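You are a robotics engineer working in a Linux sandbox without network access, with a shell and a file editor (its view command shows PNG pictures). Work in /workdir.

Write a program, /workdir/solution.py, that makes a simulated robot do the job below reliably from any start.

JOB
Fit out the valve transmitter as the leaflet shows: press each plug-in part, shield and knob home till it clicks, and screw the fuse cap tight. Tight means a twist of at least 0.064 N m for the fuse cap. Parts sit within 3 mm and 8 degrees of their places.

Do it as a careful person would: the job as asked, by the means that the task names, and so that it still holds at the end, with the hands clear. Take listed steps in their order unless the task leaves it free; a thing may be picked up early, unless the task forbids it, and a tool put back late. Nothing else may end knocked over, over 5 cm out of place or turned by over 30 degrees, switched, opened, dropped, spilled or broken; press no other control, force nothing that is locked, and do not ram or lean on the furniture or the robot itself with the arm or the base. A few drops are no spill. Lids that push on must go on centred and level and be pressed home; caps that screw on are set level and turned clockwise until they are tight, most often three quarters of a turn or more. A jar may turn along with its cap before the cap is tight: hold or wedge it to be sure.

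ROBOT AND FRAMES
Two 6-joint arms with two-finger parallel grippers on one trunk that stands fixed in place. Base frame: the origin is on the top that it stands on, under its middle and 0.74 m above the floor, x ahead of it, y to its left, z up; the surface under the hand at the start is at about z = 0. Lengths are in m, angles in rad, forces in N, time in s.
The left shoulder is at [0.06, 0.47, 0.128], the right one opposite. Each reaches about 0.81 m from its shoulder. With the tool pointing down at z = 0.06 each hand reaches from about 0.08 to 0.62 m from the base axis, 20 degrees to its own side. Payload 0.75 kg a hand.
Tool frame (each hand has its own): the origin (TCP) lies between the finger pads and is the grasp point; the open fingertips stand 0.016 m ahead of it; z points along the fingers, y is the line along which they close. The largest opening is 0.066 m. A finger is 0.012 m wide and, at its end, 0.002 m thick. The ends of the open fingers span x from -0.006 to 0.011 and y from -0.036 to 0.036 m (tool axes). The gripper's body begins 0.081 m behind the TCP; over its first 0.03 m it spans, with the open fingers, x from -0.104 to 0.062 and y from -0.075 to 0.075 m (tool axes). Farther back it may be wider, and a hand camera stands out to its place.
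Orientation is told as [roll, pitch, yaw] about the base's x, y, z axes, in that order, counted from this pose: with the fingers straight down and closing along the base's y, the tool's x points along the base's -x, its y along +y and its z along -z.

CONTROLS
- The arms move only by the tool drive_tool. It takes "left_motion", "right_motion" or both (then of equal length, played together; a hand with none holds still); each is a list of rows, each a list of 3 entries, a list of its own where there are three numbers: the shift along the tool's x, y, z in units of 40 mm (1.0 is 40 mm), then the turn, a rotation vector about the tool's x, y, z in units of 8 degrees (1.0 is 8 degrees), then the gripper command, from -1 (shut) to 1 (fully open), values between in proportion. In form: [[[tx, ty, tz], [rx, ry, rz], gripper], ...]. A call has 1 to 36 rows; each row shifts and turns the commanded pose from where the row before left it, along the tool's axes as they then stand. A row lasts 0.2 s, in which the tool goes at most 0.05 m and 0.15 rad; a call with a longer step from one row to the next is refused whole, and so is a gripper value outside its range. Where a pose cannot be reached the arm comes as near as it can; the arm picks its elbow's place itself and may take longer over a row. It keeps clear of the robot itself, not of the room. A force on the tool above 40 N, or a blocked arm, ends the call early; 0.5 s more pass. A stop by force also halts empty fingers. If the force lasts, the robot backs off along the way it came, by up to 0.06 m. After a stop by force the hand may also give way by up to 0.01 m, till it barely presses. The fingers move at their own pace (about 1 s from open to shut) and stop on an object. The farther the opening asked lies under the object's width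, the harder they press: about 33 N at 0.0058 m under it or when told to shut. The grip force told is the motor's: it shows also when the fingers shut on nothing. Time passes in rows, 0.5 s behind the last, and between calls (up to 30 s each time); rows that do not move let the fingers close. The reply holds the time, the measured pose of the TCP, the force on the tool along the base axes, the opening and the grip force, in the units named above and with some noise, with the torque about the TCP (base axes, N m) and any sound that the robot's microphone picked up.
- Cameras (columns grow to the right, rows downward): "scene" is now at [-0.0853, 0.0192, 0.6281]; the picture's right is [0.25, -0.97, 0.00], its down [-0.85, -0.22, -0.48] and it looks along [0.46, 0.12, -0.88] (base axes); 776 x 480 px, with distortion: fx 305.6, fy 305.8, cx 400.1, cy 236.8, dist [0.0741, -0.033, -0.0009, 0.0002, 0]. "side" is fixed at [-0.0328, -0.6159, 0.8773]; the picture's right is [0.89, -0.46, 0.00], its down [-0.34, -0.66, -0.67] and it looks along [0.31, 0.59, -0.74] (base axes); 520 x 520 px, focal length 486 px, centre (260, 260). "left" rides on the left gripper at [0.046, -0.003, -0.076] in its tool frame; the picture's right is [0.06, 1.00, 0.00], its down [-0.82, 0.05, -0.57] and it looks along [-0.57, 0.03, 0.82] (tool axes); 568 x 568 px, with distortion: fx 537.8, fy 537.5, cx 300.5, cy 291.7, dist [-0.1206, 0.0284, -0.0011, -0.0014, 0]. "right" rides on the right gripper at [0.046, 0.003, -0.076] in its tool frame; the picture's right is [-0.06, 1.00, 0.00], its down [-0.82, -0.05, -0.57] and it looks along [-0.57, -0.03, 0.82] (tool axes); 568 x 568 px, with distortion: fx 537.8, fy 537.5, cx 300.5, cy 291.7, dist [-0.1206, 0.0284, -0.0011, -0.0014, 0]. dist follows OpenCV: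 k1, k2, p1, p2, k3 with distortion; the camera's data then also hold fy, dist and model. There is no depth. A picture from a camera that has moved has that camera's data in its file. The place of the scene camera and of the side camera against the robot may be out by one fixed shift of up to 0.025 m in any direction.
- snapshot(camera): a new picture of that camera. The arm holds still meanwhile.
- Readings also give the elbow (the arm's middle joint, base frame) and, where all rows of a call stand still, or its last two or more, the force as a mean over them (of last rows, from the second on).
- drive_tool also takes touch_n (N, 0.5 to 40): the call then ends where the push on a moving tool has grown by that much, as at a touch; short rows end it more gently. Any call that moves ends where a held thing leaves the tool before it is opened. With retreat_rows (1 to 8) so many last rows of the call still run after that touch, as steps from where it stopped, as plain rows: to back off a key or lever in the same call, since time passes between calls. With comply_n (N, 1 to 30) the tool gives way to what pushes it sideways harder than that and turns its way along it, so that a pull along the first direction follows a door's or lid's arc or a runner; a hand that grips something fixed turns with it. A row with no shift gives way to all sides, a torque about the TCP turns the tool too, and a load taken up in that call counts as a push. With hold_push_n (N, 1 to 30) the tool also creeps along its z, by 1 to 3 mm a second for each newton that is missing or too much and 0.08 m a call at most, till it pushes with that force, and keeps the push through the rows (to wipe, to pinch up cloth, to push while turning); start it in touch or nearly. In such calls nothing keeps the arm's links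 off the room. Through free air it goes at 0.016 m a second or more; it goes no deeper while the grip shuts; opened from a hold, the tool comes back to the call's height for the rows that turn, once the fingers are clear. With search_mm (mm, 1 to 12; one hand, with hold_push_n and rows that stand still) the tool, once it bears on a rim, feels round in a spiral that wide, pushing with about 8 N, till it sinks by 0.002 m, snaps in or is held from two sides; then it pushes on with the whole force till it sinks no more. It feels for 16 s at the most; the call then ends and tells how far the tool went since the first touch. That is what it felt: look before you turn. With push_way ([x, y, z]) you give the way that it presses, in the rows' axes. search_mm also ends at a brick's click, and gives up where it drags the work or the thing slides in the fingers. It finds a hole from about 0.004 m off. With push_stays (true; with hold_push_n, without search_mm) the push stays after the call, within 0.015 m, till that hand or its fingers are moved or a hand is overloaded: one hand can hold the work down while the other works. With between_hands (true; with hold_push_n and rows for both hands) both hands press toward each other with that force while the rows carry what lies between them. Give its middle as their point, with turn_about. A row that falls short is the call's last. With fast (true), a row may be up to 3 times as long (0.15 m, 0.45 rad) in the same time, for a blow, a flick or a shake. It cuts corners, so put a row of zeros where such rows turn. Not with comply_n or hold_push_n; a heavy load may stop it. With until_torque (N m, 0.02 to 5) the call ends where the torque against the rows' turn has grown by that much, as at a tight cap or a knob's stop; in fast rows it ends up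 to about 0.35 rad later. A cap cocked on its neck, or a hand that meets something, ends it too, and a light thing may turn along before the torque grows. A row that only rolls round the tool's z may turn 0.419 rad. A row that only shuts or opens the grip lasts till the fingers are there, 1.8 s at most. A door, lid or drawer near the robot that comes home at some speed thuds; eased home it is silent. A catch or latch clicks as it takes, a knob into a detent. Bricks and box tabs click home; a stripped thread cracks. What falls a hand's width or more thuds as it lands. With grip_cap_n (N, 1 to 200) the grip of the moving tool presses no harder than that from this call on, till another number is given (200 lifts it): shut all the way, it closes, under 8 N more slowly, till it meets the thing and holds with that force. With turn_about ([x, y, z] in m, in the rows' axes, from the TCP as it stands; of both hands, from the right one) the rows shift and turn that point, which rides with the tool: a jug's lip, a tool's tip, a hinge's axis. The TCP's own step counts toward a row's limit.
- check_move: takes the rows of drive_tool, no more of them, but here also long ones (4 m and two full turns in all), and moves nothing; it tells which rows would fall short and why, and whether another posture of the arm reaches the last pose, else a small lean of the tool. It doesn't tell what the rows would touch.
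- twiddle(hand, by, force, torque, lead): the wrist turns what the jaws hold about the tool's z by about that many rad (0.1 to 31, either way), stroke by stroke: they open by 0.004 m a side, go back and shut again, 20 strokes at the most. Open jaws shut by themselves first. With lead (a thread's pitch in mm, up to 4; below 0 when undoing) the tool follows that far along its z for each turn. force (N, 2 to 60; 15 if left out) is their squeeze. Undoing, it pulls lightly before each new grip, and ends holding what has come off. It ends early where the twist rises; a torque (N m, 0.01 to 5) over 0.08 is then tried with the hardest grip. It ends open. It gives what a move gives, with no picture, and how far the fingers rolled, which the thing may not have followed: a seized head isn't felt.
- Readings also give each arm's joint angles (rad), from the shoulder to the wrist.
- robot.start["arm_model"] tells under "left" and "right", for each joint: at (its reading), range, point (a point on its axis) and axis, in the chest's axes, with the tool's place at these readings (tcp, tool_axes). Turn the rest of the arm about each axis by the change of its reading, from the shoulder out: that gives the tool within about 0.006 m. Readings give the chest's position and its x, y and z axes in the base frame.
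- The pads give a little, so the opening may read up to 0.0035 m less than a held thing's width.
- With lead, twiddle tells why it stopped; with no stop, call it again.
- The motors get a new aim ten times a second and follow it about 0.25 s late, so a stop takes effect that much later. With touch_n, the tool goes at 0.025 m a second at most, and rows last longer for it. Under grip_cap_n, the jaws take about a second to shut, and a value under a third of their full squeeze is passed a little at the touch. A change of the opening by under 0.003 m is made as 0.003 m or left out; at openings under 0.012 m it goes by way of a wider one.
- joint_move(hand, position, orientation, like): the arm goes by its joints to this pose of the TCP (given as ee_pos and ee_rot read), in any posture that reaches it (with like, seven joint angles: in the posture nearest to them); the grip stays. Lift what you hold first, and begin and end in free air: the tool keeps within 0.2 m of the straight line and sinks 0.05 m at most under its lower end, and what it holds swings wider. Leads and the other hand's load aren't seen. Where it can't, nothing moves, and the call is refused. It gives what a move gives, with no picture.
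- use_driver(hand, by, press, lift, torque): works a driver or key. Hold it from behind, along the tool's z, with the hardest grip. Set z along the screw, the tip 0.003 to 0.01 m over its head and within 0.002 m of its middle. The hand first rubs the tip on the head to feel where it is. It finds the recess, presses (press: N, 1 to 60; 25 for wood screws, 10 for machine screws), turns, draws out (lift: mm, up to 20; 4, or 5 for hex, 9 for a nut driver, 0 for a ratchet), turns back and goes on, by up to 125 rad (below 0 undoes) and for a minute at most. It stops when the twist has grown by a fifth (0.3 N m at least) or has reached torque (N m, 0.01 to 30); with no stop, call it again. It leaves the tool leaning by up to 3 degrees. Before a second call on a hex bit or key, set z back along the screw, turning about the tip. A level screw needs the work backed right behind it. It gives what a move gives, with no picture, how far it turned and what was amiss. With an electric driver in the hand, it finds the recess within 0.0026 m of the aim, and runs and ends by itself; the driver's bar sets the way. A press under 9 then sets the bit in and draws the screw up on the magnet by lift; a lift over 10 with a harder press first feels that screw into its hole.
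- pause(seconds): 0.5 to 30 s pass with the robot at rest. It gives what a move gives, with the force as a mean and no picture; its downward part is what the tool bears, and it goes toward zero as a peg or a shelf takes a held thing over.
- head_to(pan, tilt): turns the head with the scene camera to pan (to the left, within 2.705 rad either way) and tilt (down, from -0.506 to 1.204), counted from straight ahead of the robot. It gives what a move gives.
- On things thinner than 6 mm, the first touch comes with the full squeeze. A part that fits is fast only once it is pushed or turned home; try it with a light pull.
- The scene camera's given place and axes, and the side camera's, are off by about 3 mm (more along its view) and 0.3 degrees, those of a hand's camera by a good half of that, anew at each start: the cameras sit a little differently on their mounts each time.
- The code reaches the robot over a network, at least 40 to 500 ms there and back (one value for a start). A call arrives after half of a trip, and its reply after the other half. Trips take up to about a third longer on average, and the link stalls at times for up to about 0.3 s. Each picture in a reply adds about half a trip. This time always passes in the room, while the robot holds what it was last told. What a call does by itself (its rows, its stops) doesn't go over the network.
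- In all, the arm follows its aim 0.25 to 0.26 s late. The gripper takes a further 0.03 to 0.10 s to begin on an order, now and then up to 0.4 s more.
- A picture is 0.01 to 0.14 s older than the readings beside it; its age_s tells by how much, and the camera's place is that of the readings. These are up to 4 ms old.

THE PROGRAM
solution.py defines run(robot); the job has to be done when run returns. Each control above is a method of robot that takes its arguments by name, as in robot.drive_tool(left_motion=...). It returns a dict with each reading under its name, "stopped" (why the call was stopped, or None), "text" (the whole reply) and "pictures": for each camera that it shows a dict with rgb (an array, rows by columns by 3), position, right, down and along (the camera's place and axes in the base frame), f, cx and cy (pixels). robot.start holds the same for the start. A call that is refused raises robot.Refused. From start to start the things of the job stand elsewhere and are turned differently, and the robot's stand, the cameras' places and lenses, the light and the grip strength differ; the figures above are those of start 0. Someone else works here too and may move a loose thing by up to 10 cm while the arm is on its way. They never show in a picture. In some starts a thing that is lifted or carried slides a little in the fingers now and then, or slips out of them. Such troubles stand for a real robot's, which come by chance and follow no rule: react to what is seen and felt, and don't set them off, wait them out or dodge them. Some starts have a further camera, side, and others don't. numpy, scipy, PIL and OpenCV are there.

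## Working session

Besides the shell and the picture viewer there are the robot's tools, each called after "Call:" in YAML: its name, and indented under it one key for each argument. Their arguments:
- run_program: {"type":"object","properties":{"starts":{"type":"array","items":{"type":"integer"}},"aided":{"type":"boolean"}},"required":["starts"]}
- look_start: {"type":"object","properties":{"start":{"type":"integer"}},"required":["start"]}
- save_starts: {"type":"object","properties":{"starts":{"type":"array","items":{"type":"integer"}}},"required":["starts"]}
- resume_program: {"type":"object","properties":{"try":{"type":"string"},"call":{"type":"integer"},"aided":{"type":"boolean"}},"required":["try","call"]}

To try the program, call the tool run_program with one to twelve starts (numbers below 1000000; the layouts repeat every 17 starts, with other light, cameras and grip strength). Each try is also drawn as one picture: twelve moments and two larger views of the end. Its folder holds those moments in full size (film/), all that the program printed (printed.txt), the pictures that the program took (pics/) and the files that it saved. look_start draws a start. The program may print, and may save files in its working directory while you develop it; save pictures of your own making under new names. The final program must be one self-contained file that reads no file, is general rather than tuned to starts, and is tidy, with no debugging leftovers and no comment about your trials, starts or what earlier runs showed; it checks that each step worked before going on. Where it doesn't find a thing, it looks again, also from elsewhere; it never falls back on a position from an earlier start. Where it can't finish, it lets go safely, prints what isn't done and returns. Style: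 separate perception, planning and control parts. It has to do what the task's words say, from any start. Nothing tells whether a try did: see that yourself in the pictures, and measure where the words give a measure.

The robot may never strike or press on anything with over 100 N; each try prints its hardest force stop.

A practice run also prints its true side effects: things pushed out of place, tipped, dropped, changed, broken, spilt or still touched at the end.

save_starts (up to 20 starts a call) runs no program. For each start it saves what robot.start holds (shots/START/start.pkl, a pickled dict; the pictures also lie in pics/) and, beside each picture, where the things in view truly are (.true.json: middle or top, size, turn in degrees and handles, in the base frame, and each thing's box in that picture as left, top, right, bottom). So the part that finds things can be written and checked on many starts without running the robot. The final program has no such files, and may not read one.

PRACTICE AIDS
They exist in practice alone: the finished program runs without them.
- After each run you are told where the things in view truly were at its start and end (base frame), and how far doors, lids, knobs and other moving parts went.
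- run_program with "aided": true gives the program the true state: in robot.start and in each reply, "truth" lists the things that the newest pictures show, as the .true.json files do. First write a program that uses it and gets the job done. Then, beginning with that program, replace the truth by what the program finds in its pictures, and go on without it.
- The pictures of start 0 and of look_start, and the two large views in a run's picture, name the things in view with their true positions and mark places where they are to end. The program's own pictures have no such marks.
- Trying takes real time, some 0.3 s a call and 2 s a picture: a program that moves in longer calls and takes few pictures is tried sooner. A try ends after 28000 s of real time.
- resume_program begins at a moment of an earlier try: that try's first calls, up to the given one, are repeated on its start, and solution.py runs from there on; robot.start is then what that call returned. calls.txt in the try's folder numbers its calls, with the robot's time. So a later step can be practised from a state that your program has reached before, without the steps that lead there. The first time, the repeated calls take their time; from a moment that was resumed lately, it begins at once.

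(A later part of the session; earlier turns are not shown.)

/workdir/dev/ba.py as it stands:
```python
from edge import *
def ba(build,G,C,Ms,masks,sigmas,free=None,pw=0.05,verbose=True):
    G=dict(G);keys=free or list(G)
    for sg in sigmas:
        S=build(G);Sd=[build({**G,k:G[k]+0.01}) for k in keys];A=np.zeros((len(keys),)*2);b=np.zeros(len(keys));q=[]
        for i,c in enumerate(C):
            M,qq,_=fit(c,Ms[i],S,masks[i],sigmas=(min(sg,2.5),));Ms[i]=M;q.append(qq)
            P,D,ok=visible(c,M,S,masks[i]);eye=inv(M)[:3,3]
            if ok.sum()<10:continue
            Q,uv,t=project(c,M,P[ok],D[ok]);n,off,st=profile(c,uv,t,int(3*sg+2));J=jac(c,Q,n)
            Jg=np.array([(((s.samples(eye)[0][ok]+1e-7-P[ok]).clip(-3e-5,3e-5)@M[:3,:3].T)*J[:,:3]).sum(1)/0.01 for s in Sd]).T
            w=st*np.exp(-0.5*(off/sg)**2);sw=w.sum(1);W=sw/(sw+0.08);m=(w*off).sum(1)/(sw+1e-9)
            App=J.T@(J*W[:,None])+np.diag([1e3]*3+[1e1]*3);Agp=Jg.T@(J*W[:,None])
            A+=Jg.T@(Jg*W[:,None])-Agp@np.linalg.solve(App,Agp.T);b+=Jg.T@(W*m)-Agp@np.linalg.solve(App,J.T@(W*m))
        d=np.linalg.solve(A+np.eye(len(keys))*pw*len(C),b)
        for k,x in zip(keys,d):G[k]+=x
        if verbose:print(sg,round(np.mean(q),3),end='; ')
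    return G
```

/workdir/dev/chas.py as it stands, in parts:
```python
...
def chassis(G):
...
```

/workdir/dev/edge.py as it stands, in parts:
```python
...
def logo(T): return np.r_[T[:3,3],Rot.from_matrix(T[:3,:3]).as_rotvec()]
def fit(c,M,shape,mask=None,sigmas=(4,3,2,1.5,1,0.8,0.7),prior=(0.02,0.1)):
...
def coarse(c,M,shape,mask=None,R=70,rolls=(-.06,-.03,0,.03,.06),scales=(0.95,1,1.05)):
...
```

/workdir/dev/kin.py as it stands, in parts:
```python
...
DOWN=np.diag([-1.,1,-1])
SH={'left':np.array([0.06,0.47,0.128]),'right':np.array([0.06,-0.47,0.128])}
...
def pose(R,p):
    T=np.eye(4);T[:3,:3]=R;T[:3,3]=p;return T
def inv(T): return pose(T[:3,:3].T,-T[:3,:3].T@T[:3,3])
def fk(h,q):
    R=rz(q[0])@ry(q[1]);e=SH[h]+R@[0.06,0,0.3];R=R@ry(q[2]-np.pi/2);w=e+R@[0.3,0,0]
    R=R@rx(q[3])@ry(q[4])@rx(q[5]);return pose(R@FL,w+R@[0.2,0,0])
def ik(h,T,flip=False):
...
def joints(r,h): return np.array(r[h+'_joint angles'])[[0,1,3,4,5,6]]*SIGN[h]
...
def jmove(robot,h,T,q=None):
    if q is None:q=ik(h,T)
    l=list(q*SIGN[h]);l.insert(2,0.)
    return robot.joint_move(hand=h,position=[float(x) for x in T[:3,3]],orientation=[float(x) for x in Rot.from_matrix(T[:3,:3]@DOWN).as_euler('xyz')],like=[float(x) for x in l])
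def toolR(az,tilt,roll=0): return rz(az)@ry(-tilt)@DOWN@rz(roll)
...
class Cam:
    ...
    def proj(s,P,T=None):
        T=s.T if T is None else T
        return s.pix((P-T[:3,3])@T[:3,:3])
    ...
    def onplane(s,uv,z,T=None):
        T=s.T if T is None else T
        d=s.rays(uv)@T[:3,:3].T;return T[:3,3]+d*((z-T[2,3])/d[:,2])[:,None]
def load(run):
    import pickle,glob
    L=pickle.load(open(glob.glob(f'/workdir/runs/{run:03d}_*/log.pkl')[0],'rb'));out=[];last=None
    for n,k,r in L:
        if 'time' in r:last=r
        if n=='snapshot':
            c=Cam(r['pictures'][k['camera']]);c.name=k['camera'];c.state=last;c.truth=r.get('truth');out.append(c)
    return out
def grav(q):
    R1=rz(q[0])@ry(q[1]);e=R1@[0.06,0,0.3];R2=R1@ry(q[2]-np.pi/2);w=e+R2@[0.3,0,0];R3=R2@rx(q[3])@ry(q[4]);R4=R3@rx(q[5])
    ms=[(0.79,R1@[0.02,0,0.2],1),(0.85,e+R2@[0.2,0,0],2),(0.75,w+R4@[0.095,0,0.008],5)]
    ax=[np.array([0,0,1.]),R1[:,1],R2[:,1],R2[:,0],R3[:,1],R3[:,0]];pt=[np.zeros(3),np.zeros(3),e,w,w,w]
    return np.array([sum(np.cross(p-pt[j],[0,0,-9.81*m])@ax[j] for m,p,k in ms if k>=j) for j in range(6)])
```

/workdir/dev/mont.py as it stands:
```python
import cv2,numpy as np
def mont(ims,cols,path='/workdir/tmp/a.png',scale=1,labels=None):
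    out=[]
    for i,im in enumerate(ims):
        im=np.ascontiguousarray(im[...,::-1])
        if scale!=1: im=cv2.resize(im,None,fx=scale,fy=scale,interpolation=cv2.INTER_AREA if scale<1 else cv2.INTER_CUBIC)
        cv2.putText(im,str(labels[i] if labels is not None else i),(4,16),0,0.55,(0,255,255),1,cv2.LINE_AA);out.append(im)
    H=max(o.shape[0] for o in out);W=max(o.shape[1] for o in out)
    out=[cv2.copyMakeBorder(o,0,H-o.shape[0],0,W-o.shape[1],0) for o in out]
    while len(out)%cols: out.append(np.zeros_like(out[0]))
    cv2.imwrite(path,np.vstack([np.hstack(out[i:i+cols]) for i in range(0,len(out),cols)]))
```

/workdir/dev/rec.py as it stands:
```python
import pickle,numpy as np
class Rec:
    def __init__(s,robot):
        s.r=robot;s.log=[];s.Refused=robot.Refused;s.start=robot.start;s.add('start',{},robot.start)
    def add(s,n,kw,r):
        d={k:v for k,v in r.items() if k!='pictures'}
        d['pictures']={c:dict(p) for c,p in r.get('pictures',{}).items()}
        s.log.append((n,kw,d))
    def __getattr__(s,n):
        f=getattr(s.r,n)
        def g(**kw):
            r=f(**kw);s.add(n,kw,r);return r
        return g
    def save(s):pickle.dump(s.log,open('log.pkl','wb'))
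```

```bash
cd /workdir
python3 -c "
import sys;sys.path.insert(0,'dev')
from kin import *
import pickle
s=pickle.load(open('shots/1/start.pkl','rb'));c=Cam(s['pictures']['scene'])
print(c.onplane([[211,237],[509,197],[633,195]],0.015))"
cat > solution.py <<'E'
import sys;sys.path.insert(0,'/workdir/dev')
from kin import *
from rec import Rec
def rows(T0,Ts,g):
    out=[]
    for T in Ts:
        d=inv(T0)@T;out.append([list(map(float,d[:3,3]/0.04)),list(map(float,Rot.from_matrix(d[:3,:3]).as_rotvec()/np.radians(8))),g]);T0=T
    return out
def run(robot):
    robot=Rec(robot);rng=np.random.default_rng(0)
    CAM=np.array([0.046,0,-0.076]);AL=np.array([-0.572,0,0.82])
    park={'left':pose(toolR(-0.3,0.3),[0.25,0.45,0.25]),'right':pose(toolR(0.3,0.3),[0.25,-0.45,0.25])}
    tg={'left':[(0.202,0.315,0.015),(0.482,0.279,0.018),(0.155,0.091,0.009),(0.316,0.324,0.015),(0.49,0.058,0.014)],'right':[(0.176,-0.195,0.01),(0.152,-0.092,0.016),(0.167,-0.315,0.005),(0.255,-0.497,0.019),(0.41,-0.455,0.012)]}
    jmove(robot,'right',park['right'])
    for h in ('left','right'):
        for t in tg[h]:
            t=np.array(t);az0=np.arctan2(*(t-SH[h])[1::-1]);n=0
            for roll in (0,0,1.2,2.4,-2.4,-1.2):
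                for k in range(200):
                    R=toolR(az0+rng.uniform(-.5,.5),rng.uniform(0.0,0.35 if t[0]<0.485 else 0.8),roll+rng.uniform(-.3,.3))
                    d=rng.uniform(0.15,0.17) if t[0]<0.4 else rng.uniform(0.17,0.21);p=t-R@AL*d-R@CAM;T=pose(R,p)
                    if ik(h,T) is None or p[2]<(0.065 if t[0]<0.485 else 0.12) or (t[0]>0.485 and (p+R@[-0.104,0,-0.09])[0]>0.50):continue
                    try:jmove(robot,h,T);robot.pause(seconds=1);robot.snapshot(camera=h);break
                    except robot.Refused as e: pass
            try:jmove(robot,h,pose(toolR(az0,0.3),[min(p[0],0.4),p[1],0.2]))
            except Exception as e:print(e)
        jmove(robot,h,park[h])
    q0=ik('right',pose(toolR(0.9,0.7),[0.33,-0.1,0.17]));jmove(robot,'right',fk('right',q0),q0);T0=fk('right',q0);robot.pause(seconds=2)
    st=np.array([2,6,3,2,2,2])*1e-3;q=q0.copy()
    for s in [1]*8+[-1]*16+[1]*14+[0]*3:
        q=q+s*st;T=fk('right',q);robot.drive_tool(right_motion=rows(T0,[T],1));T0=T;robot.log[-1][1]['q']=q
    robot.save()
E
```

```text
[[ 0.32627619  0.34188278  0.015     ]
 [ 0.41636472 -0.21774776  0.015     ]
 [ 0.41804594 -0.45559059  0.015     ]]
```

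Call:
run_program:
  starts: [1]

```text
start 1: the program ran to its end; ended at 388 s after 600 calls; force stops 2, the hardest at 40 N; side effects: none; picture: runs/006_start1/film.png
truly, at the start (base frame, m): anode cooler middle [0.155, 0.091, 0.009], turned -124.0 degrees; anode cooler middle [0.297, 0.44, 0.009], turned -73.0 degrees; cartridge fuse middle [0.255, -0.497, 0.019], turned -92.0 degrees; output valve middle [0.492, 0.13, 0.018], turned 34.0 degrees; output valve middle [0.482, 0.279, 0.018], turned 102.0 degrees; tank coil middle [0.202, 0.315, 0.015], turned 167.0 degrees; antenna relay middle [0.49, 0.058, 0.014], turned -40.0 degrees; small valve middle [0.474, -0.471, 0.01], turned 149.0 degrees; valve shield middle [0.496, -0.022, 0.016], turned -171.0 degrees; small valve middle [0.418, -0.315, 0.01], turned 175.0 degrees; valve shield middle [0.152, -0.092, 0.016], turned 117.0 degrees; small valve middle [0.176, -0.195, 0.01], turned 161.0 degrees; valve shield middle [0.507, -0.292, 0.016], turned 82.0 degrees; red crystal middle [0.297, -0.502, 0.005], turned 8.0 degrees; yellow crystal middle [0.189, -0.468, 0.005], turned 82.0 degrees; blue crystal middle [0.167, -0.315, 0.005], turned -92.0 degrees
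truly, at the end (base frame, m): anode cooler middle [0.155, 0.091, 0.009], turned -124.0 degrees; anode cooler middle [0.297, 0.44, 0.009], turned -73.0 degrees; cartridge fuse middle [0.255, -0.497, 0.019], turned -92.0 degrees; output valve middle [0.492, 0.13, 0.018], turned 34.0 degrees; output valve middle [0.482, 0.279, 0.018], turned 102.0 degrees; tank coil middle [0.202, 0.315, 0.015], turned 167.0 degrees; antenna relay middle [0.49, 0.058, 0.014], turned -40.0 degrees; small valve middle [0.474, -0.471, 0.01], turned 149.0 degrees; valve shield middle [0.496, -0.022, 0.016], turned -171.0 degrees; small valve middle [0.418, -0.315, 0.01], turned 175.0 degrees; valve shield middle [0.152, -0.092, 0.016], turned 117.0 degrees; small valve middle [0.176, -0.195, 0.01], turned 161.0 degrees; valve shield middle [0.507, -0.292, 0.016], turned 82.0 degrees; red crystal middle [0.297, -0.502, 0.005], turned 8.0 degrees; yellow crystal middle [0.189, -0.468, 0.005], turned 82.0 degrees; blue crystal middle [0.167, -0.315, 0.005], turned -92.0 degrees
it found no way there; nothing moved
```

```bash
cd /workdir/dev; python3 -c "
from kin import *
from mont import *
import pickle
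np.set_printoptions(precision=1,suppress=True,linewidth=200)
C=load(6);print(len(C))
L=pickle.load(open('../runs/006_start1/log.pkl','rb'))
D=[(k['q'],joints(r,'right')) for n,k,r in L if n=='drive_tool'];q0=D[0][0]
print(grav(q0))
for a,b in D:print((a-q0)*1000,(b-q0)*1000)
ims=[(255*(c.rgb[::-1,::-1][110:450,110:450]/255)**0.75).astype('u1') for c in C]
mont(ims[:30],6,scale=0.75);mont(ims[30:],6,'/workdir/tmp/b.png',scale=0.75,labels=range(30,60))"
```

```text
54
[0.  5.  4.1 0.  0.5 0. ]
[0. 0. 0. 0. 0. 0.] [-2.2  4.3  6.2 -0.6  1.  -0.1]
[2. 6. 3. 2. 2. 2.] [ 1.8  6.3  6.2 -0.6  1.   2.9]
[ 4. 12.  6.  4.  4.  4.] [ 3.8 16.3  6.2  2.4  7.   6.9]
[ 6. 18.  9.  6.  6.  6.] [ 8.8 21.3  8.2 -7.6  7.  18.9]
[ 8. 24. 12.  8.  8.  8.] [ 8.8 28.3 11.2 -2.6  5.  20.9]
[10. 30. 15. 10. 10. 10.] [ 8.8 35.3 13.2 13.4 12.   4.9]
[12. 36. 18. 12. 12. 12.] [11.8 39.3 20.2 14.4 10.   9.9]
[14. 42. 21. 14. 14. 14.] [13.8 46.3 20.2  7.4 14.  18.9]
[12. 36. 18. 12. 12. 12.] [13.8 49.3 20.2  4.4 15.  20.9]
[10. 30. 15. 10. 10. 10.] [13.8 49.3 20.2  7.4 10.  16.9]
[ 8. 24. 12.  8.  8.  8.] [11.8 49.3 20.2  0.4  5.  16.9]
[ 6. 18.  9.  6.  6.  6.] [10.8 47.3 18.2 -2.6  5.  15.9]
[ 4. 12.  6.  4.  4.  4.] [ 6.8 47.3 15.2  4.4  8.   6.9]
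[2. 6. 3. 2. 2. 2.] [ 4.8 47.3  9.2  7.4  8.   2.9]
[0. 0. 0. 0. 0. 0.] [  4.8  40.3   6.2 -11.6   8.    9.9]
[-2. -6. -3. -2. -2. -2.] [ 3.8 35.3  1.2 -7.6  7.   6.9]
[ -4. -12.  -6.  -4.  -4.  -4.] [-0.2 32.3 -2.8 -4.6  3.  -0.1]
[ -6. -18.  -9.  -6.  -6.  -6.] [-0.2 23.3 -2.8 -9.6  3.  -0.1]
[ -8. -24. -12.  -8.  -8.  -8.] [-5.2 18.3 -4.8 -9.6 -4.  -5.1]
[-10. -30. -15. -10. -10. -10.] [ -5.2  13.3  -7.8 -11.6  -6.   -5.1]
[-12. -36. -18. -12. -12. -12.] [-10.2   4.3  -9.8  -9.6  -6.  -14.1]
[-14. -42. -21. -14. -14. -14.] [-14.2  -4.7  -9.8  -2.6  -9.  -23.1]
[-16. -48. -24. -16. -16. -16.] [-14.2  -7.7 -12.8 -18.6 -11.  -17.1]
[-18. -54. -27. -18. -18. -18.] [-17.2 -13.7 -19.8 -11.6 -11.  -24.1]
[-16. -48. -24. -16. -16. -16.] [-17.2 -14.7 -19.8 -13.6 -11.  -24.1]
[-14. -42. -21. -14. -14. -14.] [-16.2 -14.7 -19.8 -14.6 -13.  -21.1]
[-12. -36. -18. -12. -12. -12.] [-14.2 -14.7 -19.8 -14.6 -11.  -16.1]
[-10. -30. -15. -10. -10. -10.] [-12.2 -14.7 -19.8 -13.6  -6.  -14.1]
[ -8. -24. -12.  -8.  -8.  -8.] [ -9.2 -14.7 -17.8 -13.6  -6.   -7.1]
[ -6. -18.  -9.  -6.  -6.  -6.] [ -5.2 -11.7 -12.8 -11.6  -7.   -4.1]
[ -4. -12.  -6.  -4.  -4.  -4.] [-5.2 -6.7 -5.8 -2.6 -7.  -5.1]
[-2. -6. -3. -2. -2. -2.] [-3.2 -0.7 -4.8 -0.6 -6.  -0.1]
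[ 0. -0.  0.  0.  0.  0.] [  1.8   4.3   1.2 -13.6  -4.   13.9]
[2. 6. 3. 2. 2. 2.] [ 1.8 11.3  2.2 -7.6  3.   9.9]
[ 4. 12.  6.  4.  4.  4.] [ 1.8 20.3  2.2 -0.6  5.   8.9]
[ 6. 18.  9.  6.  6.  6.] [ 3.8 25.3  9.2 14.4  1.  -4.1]
[ 8. 24. 12.  8.  8.  8.] [ 4.8 30.3 11.2  9.4 12.   2.9]
[10. 30. 15. 10. 10. 10.] [10.8 32.3 16.2  2.4 10.  13.9]
[10. 30. 15. 10. 10. 10.] [10.8 33.3 16.2  0.4 10.  13.9]
[10. 30. 15. 10. 10. 10.] [10.8 33.3 18.2  2.4 10.  13.9]
[10. 30. 15. 10. 10. 10.] [10.8 33.3 18.2  9.4 10.  11.9]
```

View /workdir/tmp/a.png

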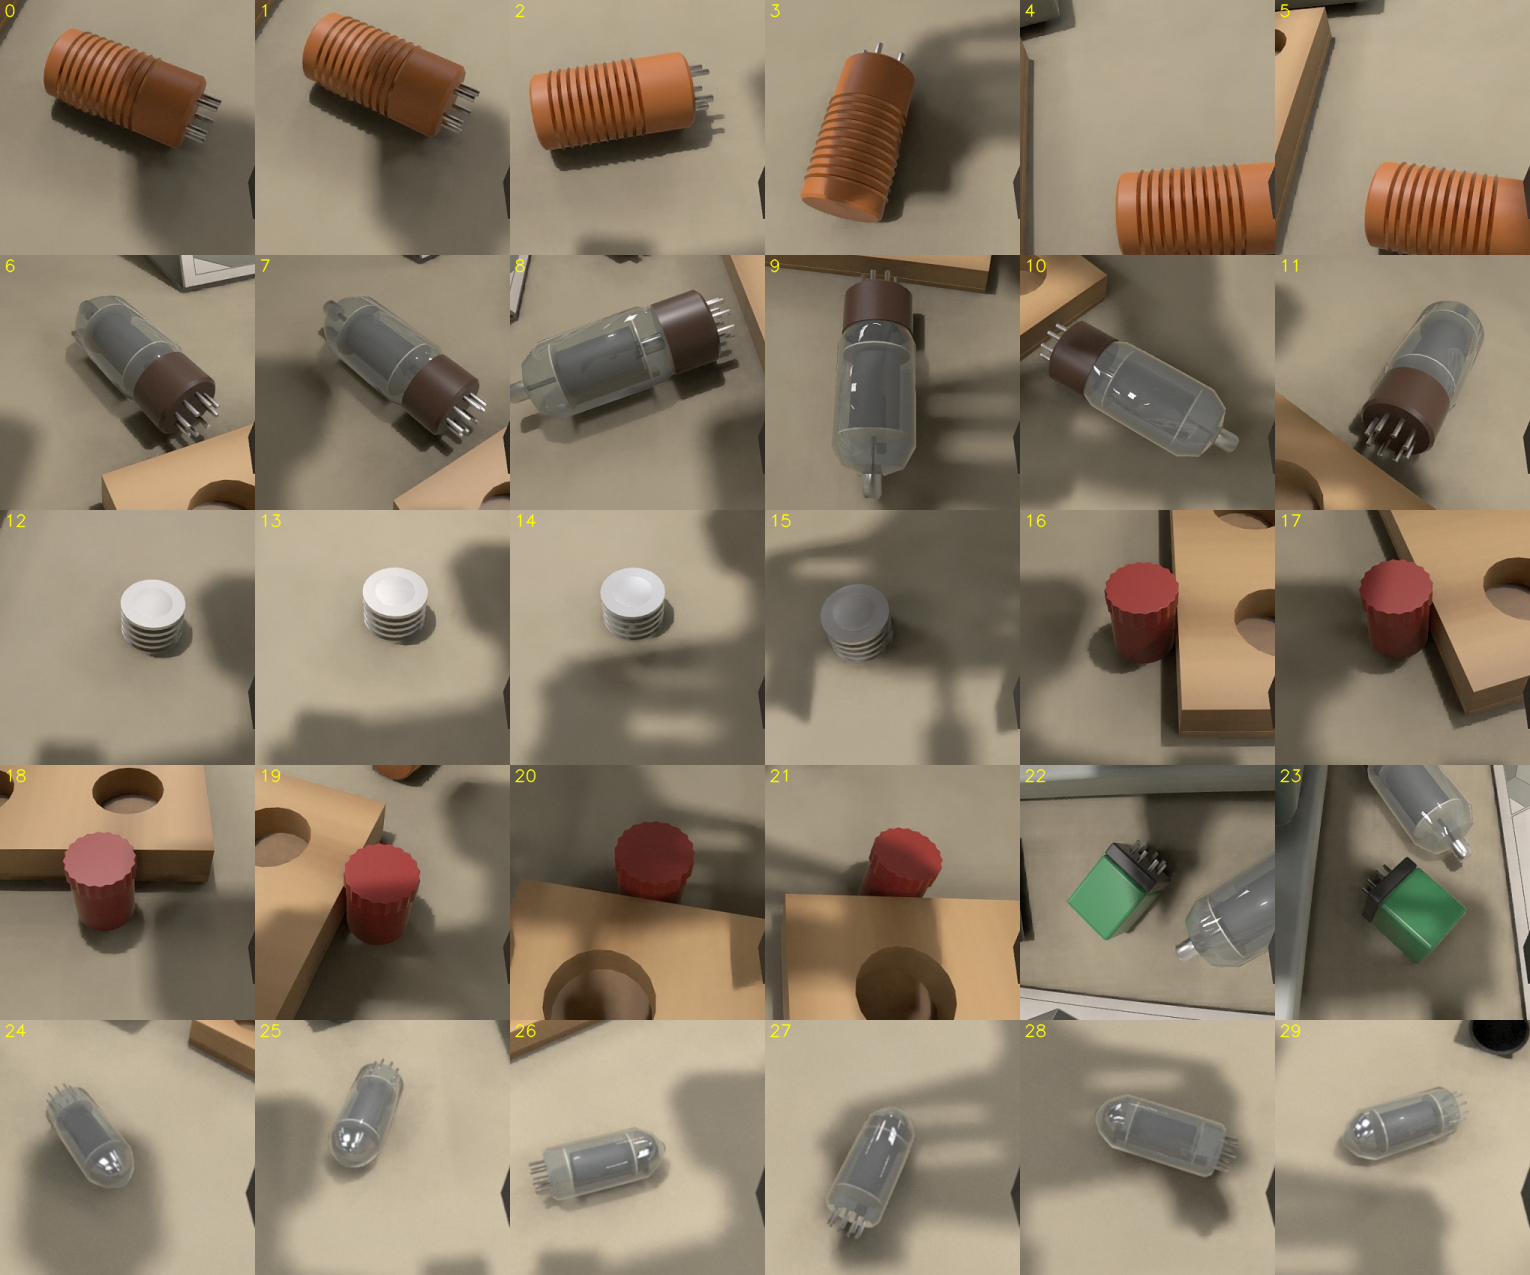

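View /workdir/tmp/b.png

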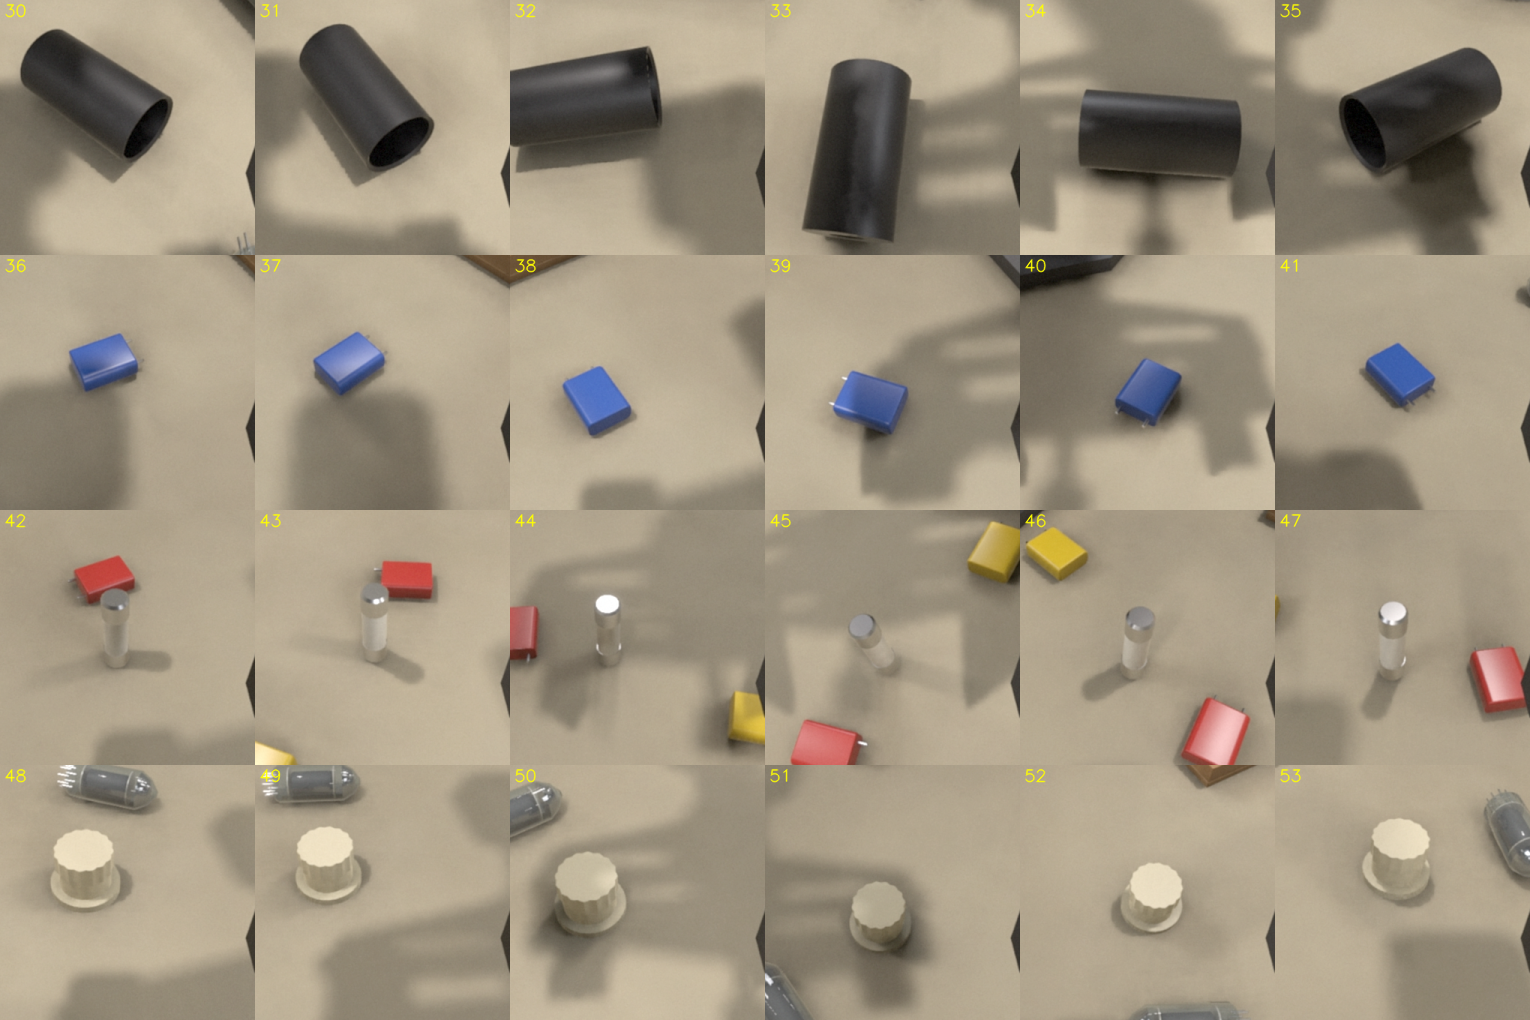

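```bash
cd /workdir/dev; python3 -c "
from kin import *
import pickle
np.set_printoptions(precision=3,suppress=True,linewidth=200)
L=pickle.load(open('../runs/006_start1/log.pkl','rb'))
for i,(n,k,r) in enumerate(L):
    if r.get('stopped'):print(i,n,np.array(k['position']),np.array(k['like']),r['stopped'],r[k['hand']+'_joint angles'],r[k['hand']+'_ee_pos'],r[k['hand']+'_force'])
print([k['q'] for n,k,r in L if n=='drive_tool'][0])
"
cd ..; cat >> dev/kin.py <<'E'
def rows(T0,Ts,g):
    out=[]
    for T in Ts:
        d=inv(T0)@T;out.append([list(map(float,d[:3,3]/0.04)),list(map(float,Rot.from_matrix(d[:3,:3]).as_rotvec()/np.radians(8))),g]);T0=T
    return out
E
cat > solution.py <<'E'
import sys;sys.path.insert(0,'/workdir/dev')
from kin import *
from rec import Rec
np.set_printoptions(precision=1,suppress=True,linewidth=200)
def run(robot):
    robot=Rec(robot);f=open('out.txt','w')
    park={'left':pose(toolR(-0.3,0.3),[0.25,0.45,0.25]),'right':pose(toolR(0.3,0.3),[0.25,-0.45,0.25])}
    jmove(robot,'left',park['left'])
    q0=ik('right',pose(toolR(0.9,0.7),[0.36,-0.07,0.15]));T0=fk('right',q0)
    def show(t,r,q):print(t,r['time'],(q-q0)*1000,(joints(r,'right')-q0)*1000,np.array(r['right_force']),file=f)
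    show('jm',jmove(robot,'right',T0,q0),q0)
    for i in range(4):show('p',robot.pause(seconds=0.5),q0)
    for i in range(4):show('z',robot.drive_tool(right_motion=rows(T0,[T0],1)),q0)
    st=np.array([2,6,3,2,2,2])*1e-3;q=q0.copy()
    for s in [1]*4+[-1]*6:
        q=q+s*st;T=fk('right',q);show('d',robot.drive_tool(right_motion=rows(T0,[T],1)),q);T0=T
        show('  p',robot.pause(seconds=0.5),q)
    for s in [1]*8+[-1]*8:
        q=q+s*st;T=fk('right',q);show('j',jmove(robot,'right',T,q),q)
    robot.save()
E
```

```text
5 joint_move [0.169 0.364 0.071] [ 0.787 -0.694  0.     2.705 -0.012  0.997 -0.219] stopped (left hand): the arm was blocked (upper arm on something outside); the commanded pose is now the measured one [0.642, -0.49, 0.0, 2.621, 0.026, 1.019, -0.717] [0.1883, 0.3682, 0.0618] [1.2, 0.7, -1.9]
14 joint_move [0.173 0.295 0.071] [ 0.905 -0.545  0.     2.651  0.139  0.766  1.801] stopped (left hand): the arm was blocked (upper arm on something outside); the commanded pose is now the measured one [0.648, -0.489, 0.0, 2.615, 0.141, 0.763, -1.272] [0.2219, 0.323, 0.0709] [1.1, 3.4, -0.7]
17 joint_move [0.159 0.295 0.071] [ 1.064 -0.425  0.     2.541 -0.012  0.957  1.591] stopped (left hand): the arm was blocked (upper arm on something outside); the commanded pose is now the measured one [0.653, -0.485, 0.0, 2.611, 0.129, 0.778, -1.031] [0.2201, 0.3251, 0.0697] [0.9, -1.7, -0.8]
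20 joint_move [0.159 0.295 0.2  ] [ 1.146 -0.732  0.     2.303 -0.096  1.285  0.331] stopped (left hand): the arm was blocked (upper arm on something outside); the commanded pose is now the measured one [0.658, -0.483, 0.0, 2.592, 0.094, 0.819, -0.911] [0.2206, 0.3285, 0.073] [3.2, 1.5, 1.6]
77 joint_move [0.4   0.067 0.2  ] [ 0.884  0.387  0.     1.157 -0.037  1.299  0.124] stopped (left hand): the force on the tool passed its limit at 40 N (the readings are from after the stop); the commanded pose is now the measured one [0.88, 0.656, 0.0, 0.96, 0.028, 1.241, 1.405] [0.4291, 0.0152, 0.1237] [-5.3, 8.4, -2.5]
78 joint_move [0.25 0.45 0.25] [ 0.019 -0.754  0.     2.146  0.083  1.461 -0.278] stopped (left hand): the force on the tool passed its limit at 40 N (the readings are from after the stop); the commanded pose is now the measured one [0.834, 0.552, 0.0, 1.07, 0.061, 1.246, 1.265] [0.429, 0.0465, 0.1453] [-6.4, 2.9, -2.4]
[ 0.958 -0.03   1.975 -0.072  0.51   0.11 ]
```

Call:
run_program:
  starts: [1]

```text
start 1: the program ran to its end; ended at 50 s after 46 calls; force stops 0; side effects: none; picture: runs/007_start1/film.png
truly, at the start (base frame, m): anode cooler middle [0.155, 0.091, 0.009], turned -124.0 degrees; anode cooler middle [0.297, 0.44, 0.009], turned -73.0 degrees; cartridge fuse middle [0.255, -0.497, 0.019], turned -92.0 degrees; output valve middle [0.492, 0.13, 0.018], turned 34.0 degrees; output valve middle [0.482, 0.279, 0.018], turned 102.0 degrees; tank coil middle [0.202, 0.315, 0.015], turned 167.0 degrees; antenna relay middle [0.49, 0.058, 0.014], turned -40.0 degrees; small valve middle [0.474, -0.471, 0.01], turned 149.0 degrees; valve shield middle [0.496, -0.022, 0.016], turned -171.0 degrees; small valve middle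 [0.418, -0.315, 0.01], turned 175.0 degrees; valve shield middle [0.152, -0.092, 0.016], turned 117.0 degrees; small valve middle [0.176, -0.195, 0.01], turned 161.0 degrees; valve shield middle [0.507, -0.292, 0.016], turned 82.0 degrees; red crystal middle [0.297, -0.502, 0.005], turned 8.0 degrees; yellow crystal middle [0.189, -0.468, 0.005], turned 82.0 degrees; blue crystal middle [0.167, -0.315, 0.005], turned -92.0 degrees
truly, at the end (base frame, m): anode cooler middle [0.155, 0.091, 0.009], turned -124.0 degrees; anode cooler middle [0.297, 0.44, 0.009], turned -73.0 degrees; cartridge fuse middle [0.255, -0.497, 0.019], turned -92.0 degrees; output valve middle [0.492, 0.13, 0.018], turned 34.0 degrees; output valve middle [0.482, 0.279, 0.018], turned 102.0 degrees; tank coil middle [0.202, 0.315, 0.015], turned 167.0 degrees; antenna relay middle [0.49, 0.058, 0.014], turned -40.0 degrees; small valve middle [0.474, -0.471, 0.01], turned 149.0 degrees; valve shield middle [0.496, -0.022, 0.016], turned -171.0 degrees; small valve middle [0.418, -0.315, 0.01], turned 175.0 degrees; valve shield middle [0.152, -0.092, 0.016], turned 117.0 degrees; small valve middle [0.176, -0.195, 0.01], turned 161.0 degrees; valve shield middle [0.507, -0.292, 0.016], turned 82.0 degrees; red crystal middle [0.297, -0.502, 0.005], turned 8.0 degrees; yellow crystal middle [0.189, -0.468, 0.005], turned 82.0 degrees; blue crystal middle [0.167, -0.315, 0.005], turned -92.0 degrees
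```

```bash
cd /workdir; cat runs/007*/out.txt
```

```text
jm 4.5 [0. 0. 0. 0. 0. 0.] [ 2.2 42.2 -4.  -0.2  8.3 -1.2] [ 4.5  6.8 -0.3]
p 5.7 [0. 0. 0. 0. 0. 0.] [ 0.2 40.2 -1.  -0.2  5.3 -1.2] [ 3.9  6.4 -0.7]
p 7.0 [0. 0. 0. 0. 0. 0.] [ 0.2 40.2 -1.  -0.2  5.3 -1.2] [ 3.4  5.5 -1.1]
p 8.2 [0. 0. 0. 0. 0. 0.] [ 0.2 38.2  1.  -0.2  5.3 -1.2] [ 3.7  4.8 -1. ]
p 9.4 [0. 0. 0. 0. 0. 0.] [ 0.2 38.2  1.  -0.2  3.3 -1.2] [ 2.8  5.1 -0.9]
z 10.4 [0. 0. 0. 0. 0. 0.] [ 0.2 38.2  1.  -0.2  3.3 -1.2] [ 3.3  5.2 -0.4]
z 11.3 [0. 0. 0. 0. 0. 0.] [ 0.2 37.2  3.  -0.2  3.3 -1.2] [ 3.9  4.9 -1.8]
z 12.3 [0. 0. 0. 0. 0. 0.] [ 0.2 37.2  3.  -0.2  3.3 -1.2] [3.7 3.9 0.2]
z 13.2 [0. 0. 0. 0. 0. 0.] [ 0.2 37.2  3.  -0.2  3.3 -1.2] [ 3.4  3.7 -1.5]
d 14.2 [2. 6. 3. 2. 2. 2.] [ 0.2 37.2  3.   0.8  3.3 -2.2] [ 3.2  3.3 -0.6]
  p 15.4 [2. 6. 3. 2. 2. 2.] [ 0.2 37.2  3.   0.8  3.3 -2.2] [ 2.6  4.  -0.3]
d 16.4 [ 4. 12.  6.  4.  4.  4.] [ 0.2 35.2  4.   4.8  5.3 -2.2] [ 1.6  2.  -0.6]
  p 17.6 [ 4. 12.  6.  4.  4.  4.] [ 2.2 35.2  4.   4.8  5.3 -1.2] [1.5 1.3 0.4]
d 18.5 [ 6. 18.  9.  6.  6.  6.] [ 2.2 35.2 10.  13.8  5.3 -1.2] [1.8 2.4 1.9]
  p 19.8 [ 6. 18.  9.  6.  6.  6.] [ 2.2 35.2 11.  14.8  5.3 -1.2] [1.9 2.4 1.8]
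d 20.7 [ 8. 24. 12.  8.  8.  8.] [ 7.2 35.2 17.   2.8  3.3 11.8] [1.7 1.3 1.8]
  p 21.9 [ 8. 24. 12.  8.  8.  8.] [ 7.2 35.2 17.   2.8  3.3 11.8] [1.  1.7 2.1]
d 22.9 [ 6. 18.  9.  6.  6.  6.] [ 7.2 37.2 13.  -0.2 12.3 12.8] [-1.7 -2.8  0.3]
  p 24.1 [ 6. 18.  9.  6.  6.  6.] [ 7.2 37.2 13.  -4.2 12.3 14.8] [-0.3 -1.3  0.5]
d 25.0 [ 4. 12.  6.  4.  4.  4.] [ 7.2 37.2 13.  -0.2 10.3 12.8] [-2.2 -2.3 -1.9]
  p 26.3 [ 4. 12.  6.  4.  4.  4.] [ 7.2 35.2 11.  -0.2 12.3 12.8] [-2.6 -2.4 -1.5]
d 27.2 [2. 6. 3. 2. 2. 2.] [ 5.2 35.2 11.  -2.2  8.3 11.8] [-0.1 -0.3 -1.3]
  p 28.4 [2. 6. 3. 2. 2. 2.] [ 5.2 35.2 10.  -2.2  8.3 11.8] [-0.3 -0.2 -1.6]
d 29.4 [0. 0. 0. 0. 0. 0.] [ 4.2 35.2 10.  -9.2  8.3 11.8] [ 0.2  0.2 -3.9]
  p 30.6 [0. 0. 0. 0. 0. 0.] [ 2.2 35.2 10.  -0.2  3.3  5.8] [ 1.   2.8 -2.1]
d 31.6 [-2. -6. -3. -2. -2. -2.] [ 0.2 33.2  8.  -2.2  3.3  4.8] [ 0.6  1.6 -2.7]
  p 32.8 [-2. -6. -3. -2. -2. -2.] [ 0.2 33.2  8.  -4.2  1.3  4.8] [ 0.   0.7 -2.8]
d 33.7 [ -4. -12.  -6.  -4.  -4.  -4.] [  0.2  31.2   4.  -13.2   1.3   5.8] [-0.7  1.3 -3.7]
  p 35.0 [ -4. -12.  -6.  -4.  -4.  -4.] [-1.8 31.2  3.  -6.2  1.3  2.8] [ 0.7  1.2 -3. ]
j 35.9 [-2. -6. -3. -2. -2. -2.] [-1.8 31.2  3.  -6.2  1.3  2.8] [ 1.5  1.5 -2.9]
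j 36.9 [0. 0. 0. 0. 0. 0.] [-1.8 31.2  3.  -6.2  3.3  2.8] [ 0.9 -0.8 -1.1]
j 37.8 [2. 6. 3. 2. 2. 2.] [-1.8 30.2  3.   2.8  3.3  2.8] [1.5 3.2 0.5]
j 38.8 [ 4. 12.  6.  4.  4.  4.] [ 4.2 30.2  6.  -6.2  7.3 14.8] [ 0.5 -0.1  0.1]
j 39.7 [ 6. 18.  9.  6.  6.  6.] [ 5.2 30.2  8.   7.8  8.3 -1.2] [-0.1 -0.4  0.5]
j 40.7 [ 8. 24. 12.  8.  8.  8.] [ 5.2 31.2 10.  13.8  8.3 -1.2] [0.9 0.6 1.8]
j 41.6 [10. 30. 15. 10. 10. 10.] [ 5.2 33.2 15.  18.8 10.3  0.8] [-0.9 -1.3  1.2]
j 42.6 [12. 36. 18. 12. 12. 12.] [ 7.2 40.2 18.  16.8 10.3  7.8] [0.5 0.2 1.9]
j 43.5 [10. 30. 15. 10. 10. 10.] [ 9.2 40.2 18.  11.8 12.3  9.8] [-1.6 -2.7 -0.4]
j 44.5 [ 8. 24. 12.  8.  8.  8.] [ 9.2 40.2 18.   6.8 15.3 12.8] [-2.6 -4.1 -0.9]
j 45.5 [ 6. 18.  9.  6.  6.  6.] [ 9.2 40.2 17.  -0.2 14.3 14.8] [-2.2 -2.4 -2.3]
j 46.4 [ 4. 12.  6.  4.  4.  4.] [ 7.2 40.2 13.  -0.2 12.3 12.8] [-1.6 -1.8 -2.7]
j 47.4 [2. 6. 3. 2. 2. 2.] [ 4.2 40.2 13.  -0.2  5.3  9.8] [ 0.5  2.  -1.9]
j 48.3 [0. 0. 0. 0. 0. 0.] [ 4.2 40.2 11.  -0.2  3.3  7.8] [ 0.7  1.3 -4.4]
j 49.3 [-2. -6. -3. -2. -2. -2.] [ 0.2 37.2  6.   0.8  5.3 -6.2] [-0.5  1.1 -3.1]
j 50.2 [ -4. -12.  -6.  -4.  -4.  -4.] [ -2.8  30.2   4.   -0.2   1.3 -15.2] [ 1.9  1.1 -3. ]
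```

```bash
cd /workdir/dev; python3 -c "
from kin import *
import pickle
np.set_printoptions(precision=1,suppress=True,linewidth=200)
L=pickle.load(open('../runs/006_start1/log.pkl','rb'))
D=[(k['q'],joints(r,'right'),r) for n,k,r in L if n=='drive_tool'];q0=D[0][0]
eu=lambda T:Rot.from_matrix(T[:3,:3]@DOWN).as_euler('xyz')
for dec,pd in((9,9),(2,9),(2,3),(3,3)):
  E=[]
  for a,b,r in D:
    T=fk('right',a);T2=pose(Rot.from_euler('xyz',np.round(eu(T),dec)).as_matrix()@DOWN,np.round(T[:3,3],pd));E.append(b-ik('right',T2))
  print(dec,pd,np.array(E).std(0)*1000)
for a,b,r in D[:24]:print(eu(fk('right',a))*1000,np.array(r['right_ee_rot'])*1000,(b-a)*1000)
"
```

```text
9 9 [ 2.4 16.   4.3  5.7  3.6  6.1]
2 9 [ 3.2 16.3  4.5 11.3  6.2 13.4]
2 3 [ 3.  16.1  4.5 10.9  6.4 12.9]
3 3 [ 2.5 15.8  4.5  6.   3.8  6.5]
[   3.2 -688.9  897.6] [   0. -677.  899.] [-2.2  4.3  6.2 -0.6  1.  -0.1]
[   6.2 -677.8  895.2] [   3. -675.  894.] [-0.2  0.3  3.2 -2.6 -1.   0.9]
[   9.2 -666.7  892.9] [   8. -662.  890.] [-0.2  4.3  0.2 -1.6  3.   2.9]
[  12.  -655.6  890.7] [   7. -654.  890.] [  2.8   3.3  -0.8 -13.6   1.   12.9]
[  14.7 -644.5  888.6] [  14. -644.  883.] [  0.8   4.3  -0.8 -10.6  -3.   12.9]
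[  17.3 -633.3  886.5] [  18. -630.  888.] [-1.2  5.3 -1.8  3.4  2.  -5.1]
[  19.8 -622.2  884.5] [  23. -620.  883.] [-0.2  3.3  2.2  2.4 -2.  -2.1]
[  22.2 -611.   882.5] [  19. -609.  883.] [-0.2  4.3 -0.8 -6.6 -0.   4.9]
[  19.8 -622.2  884.5] [  16. -606.  885.] [ 1.8 13.3  2.2 -7.6  3.   8.9]
[  17.3 -633.3  886.5] [  19. -611.  884.] [ 3.8 19.3  5.2 -2.6 -0.   6.9]
[  14.7 -644.5  888.6] [  10. -618.  890.] [ 3.8 25.3  8.2 -7.6 -3.   8.9]
[  12.  -655.6  890.7] [   7. -616.  894.] [ 4.8 29.3  9.2 -8.6 -1.   9.9]
[   9.2 -666.7  892.9] [   7. -620.  893.] [ 2.8 35.3  9.2  0.4  4.   2.9]
[   6.2 -677.8  895.2] [   9. -625.  892.] [ 2.8 41.3  6.2  5.4  6.   0.9]
[   3.2 -688.9  897.6] [  -5. -635.  902.] [  4.8  40.3   6.2 -11.6   8.    9.9]
[  -0. -700.  900.] [  -4. -647.  902.] [ 5.8 41.3  4.2 -5.6  9.   8.9]
[  -3.3 -711.1  902.5] [  -4. -658.  904.] [ 3.8 44.3  3.2 -0.6  7.   3.9]
[  -6.7 -722.1  905.1] [  -9. -669.  908.] [ 5.8 41.3  6.2 -3.6  9.   5.9]
[ -10.3 -733.2  907.8] [ -12. -681.  909.] [ 2.8 42.3  7.2 -1.6  4.   2.9]
[ -14.  -744.2  910.6] [ -14. -691.  911.] [ 4.8 43.3  7.2 -1.6  4.   4.9]
[ -17.9 -755.2  913.5] [ -18. -702.  915.] [ 1.8 40.3  8.2  2.4  6.  -2.1]
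[ -21.9 -766.2  916.5] [ -17. -714.  916.] [-0.2 37.3 11.2 11.4  5.  -9.1]
[ -26.  -777.2  919.6] [ -32. -721.  925.] [ 1.8 40.3 11.2 -2.6  5.  -1.1]
[ -30.3 -788.2  922.8] [ -28. -735.  925.] [ 0.8 40.3  7.2  6.4  7.  -6.1]
```

```bash
cd /workdir/dev; export OMP_NUM_THREADS=1 OPENBLAS_NUM_THREADS=1; cat > t5.py <<'E'
from chas import *
from mont import *
import pickle
np.set_printoptions(precision=3,suppress=True,linewidth=200)
G,_=pickle.load(open('/workdir/tmp/G3.pkl','rb'));S=chassis(G);ims=[]
for i in range(17):
    s=pickle.load(open(f'../shots/{i}/start.pkl','rb'));c=Cam(s['pictures']['scene']);best=(0,)
    for yaw in(-.12,-.06,0,.06,.12):
        M=coarse(c,inv(c.T)@pose(rz(yaw),[0.35,0.02,0.05]),S,R=50,rolls=(0,),scales=(1,));M,q,n=fit(c,M,S,sigmas=(2,1.5,1,.7),prior=(0.01,0.03))
        if q>best[0]:best=(q,c.T@M)
    W=best[1];print(i,round(best[0],2),logo(W))
    x,y=np.meshgrid(np.arange(0.8,-0.1,-0.003),np.arange(0.75,-0.75,-0.003),indexing='ij')
    uv=c.proj(np.stack([x,y,0*x],-1)).astype('f4');im=cv2.remap(c.rgb,uv[...,0],uv[...,1],cv2.INTER_LINEAR);im=(255*(im/255)**0.7).astype('u1')
    for k in np.arange(0,0.8,0.1):im[int(round((0.8-k)/0.003)),::4]=(0,255,255)
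    for k in np.arange(-.7,0.75,0.1):im[::4,int(round((0.75-k)/0.003))]=(0,255,255)
    ims.append(im)
mont(ims,3)
E
python3 t5.py
```

```text
0 0.78 [ 0.352  0.045  0.061  0.017 -0.013  0.012]
1 0.78 [ 0.343 -0.012  0.061  0.011 -0.003  0.012]
2 0.77 [ 0.352 -0.003  0.074  0.006 -0.008  0.009]
3 0.8 [ 0.342 -0.004  0.065 -0.    -0.004  0.001]
4 0.76 [ 0.301  0.032  0.076 -0.004 -0.007  0.001]
5 0.79 [ 0.299  0.044  0.068  0.02  -0.002  0.014]
6 0.77 [ 0.295  0.044  0.066 -0.013  0.003  0.001]
7 0.78 [ 0.344 -0.012  0.065  0.002  0.    -0.003]
8 0.76 [ 0.348 -0.019  0.061  0.009 -0.005  0.003]
9 0.79 [ 0.296  0.05   0.068 -0.011  0.003 -0.005]
10 0.78 [ 0.346 -0.012  0.067  0.009 -0.008  0.002]
11 0.78 [ 0.358 -0.001  0.07  -0.009 -0.008  0.001]
12 0.78 [ 0.347 -0.01   0.06   0.015 -0.004  0.008]
13 0.79 [ 0.347 -0.012  0.063  0.004 -0.011 -0.002]
14 0.79 [0.303 0.037 0.066 0.008 0.003 0.006]
15 0.81 [ 0.341 -0.012  0.064  0.008 -0.007  0.001]
16 0.78 [ 0.356 -0.003  0.065 -0.012 -0.016 -0.014]
```

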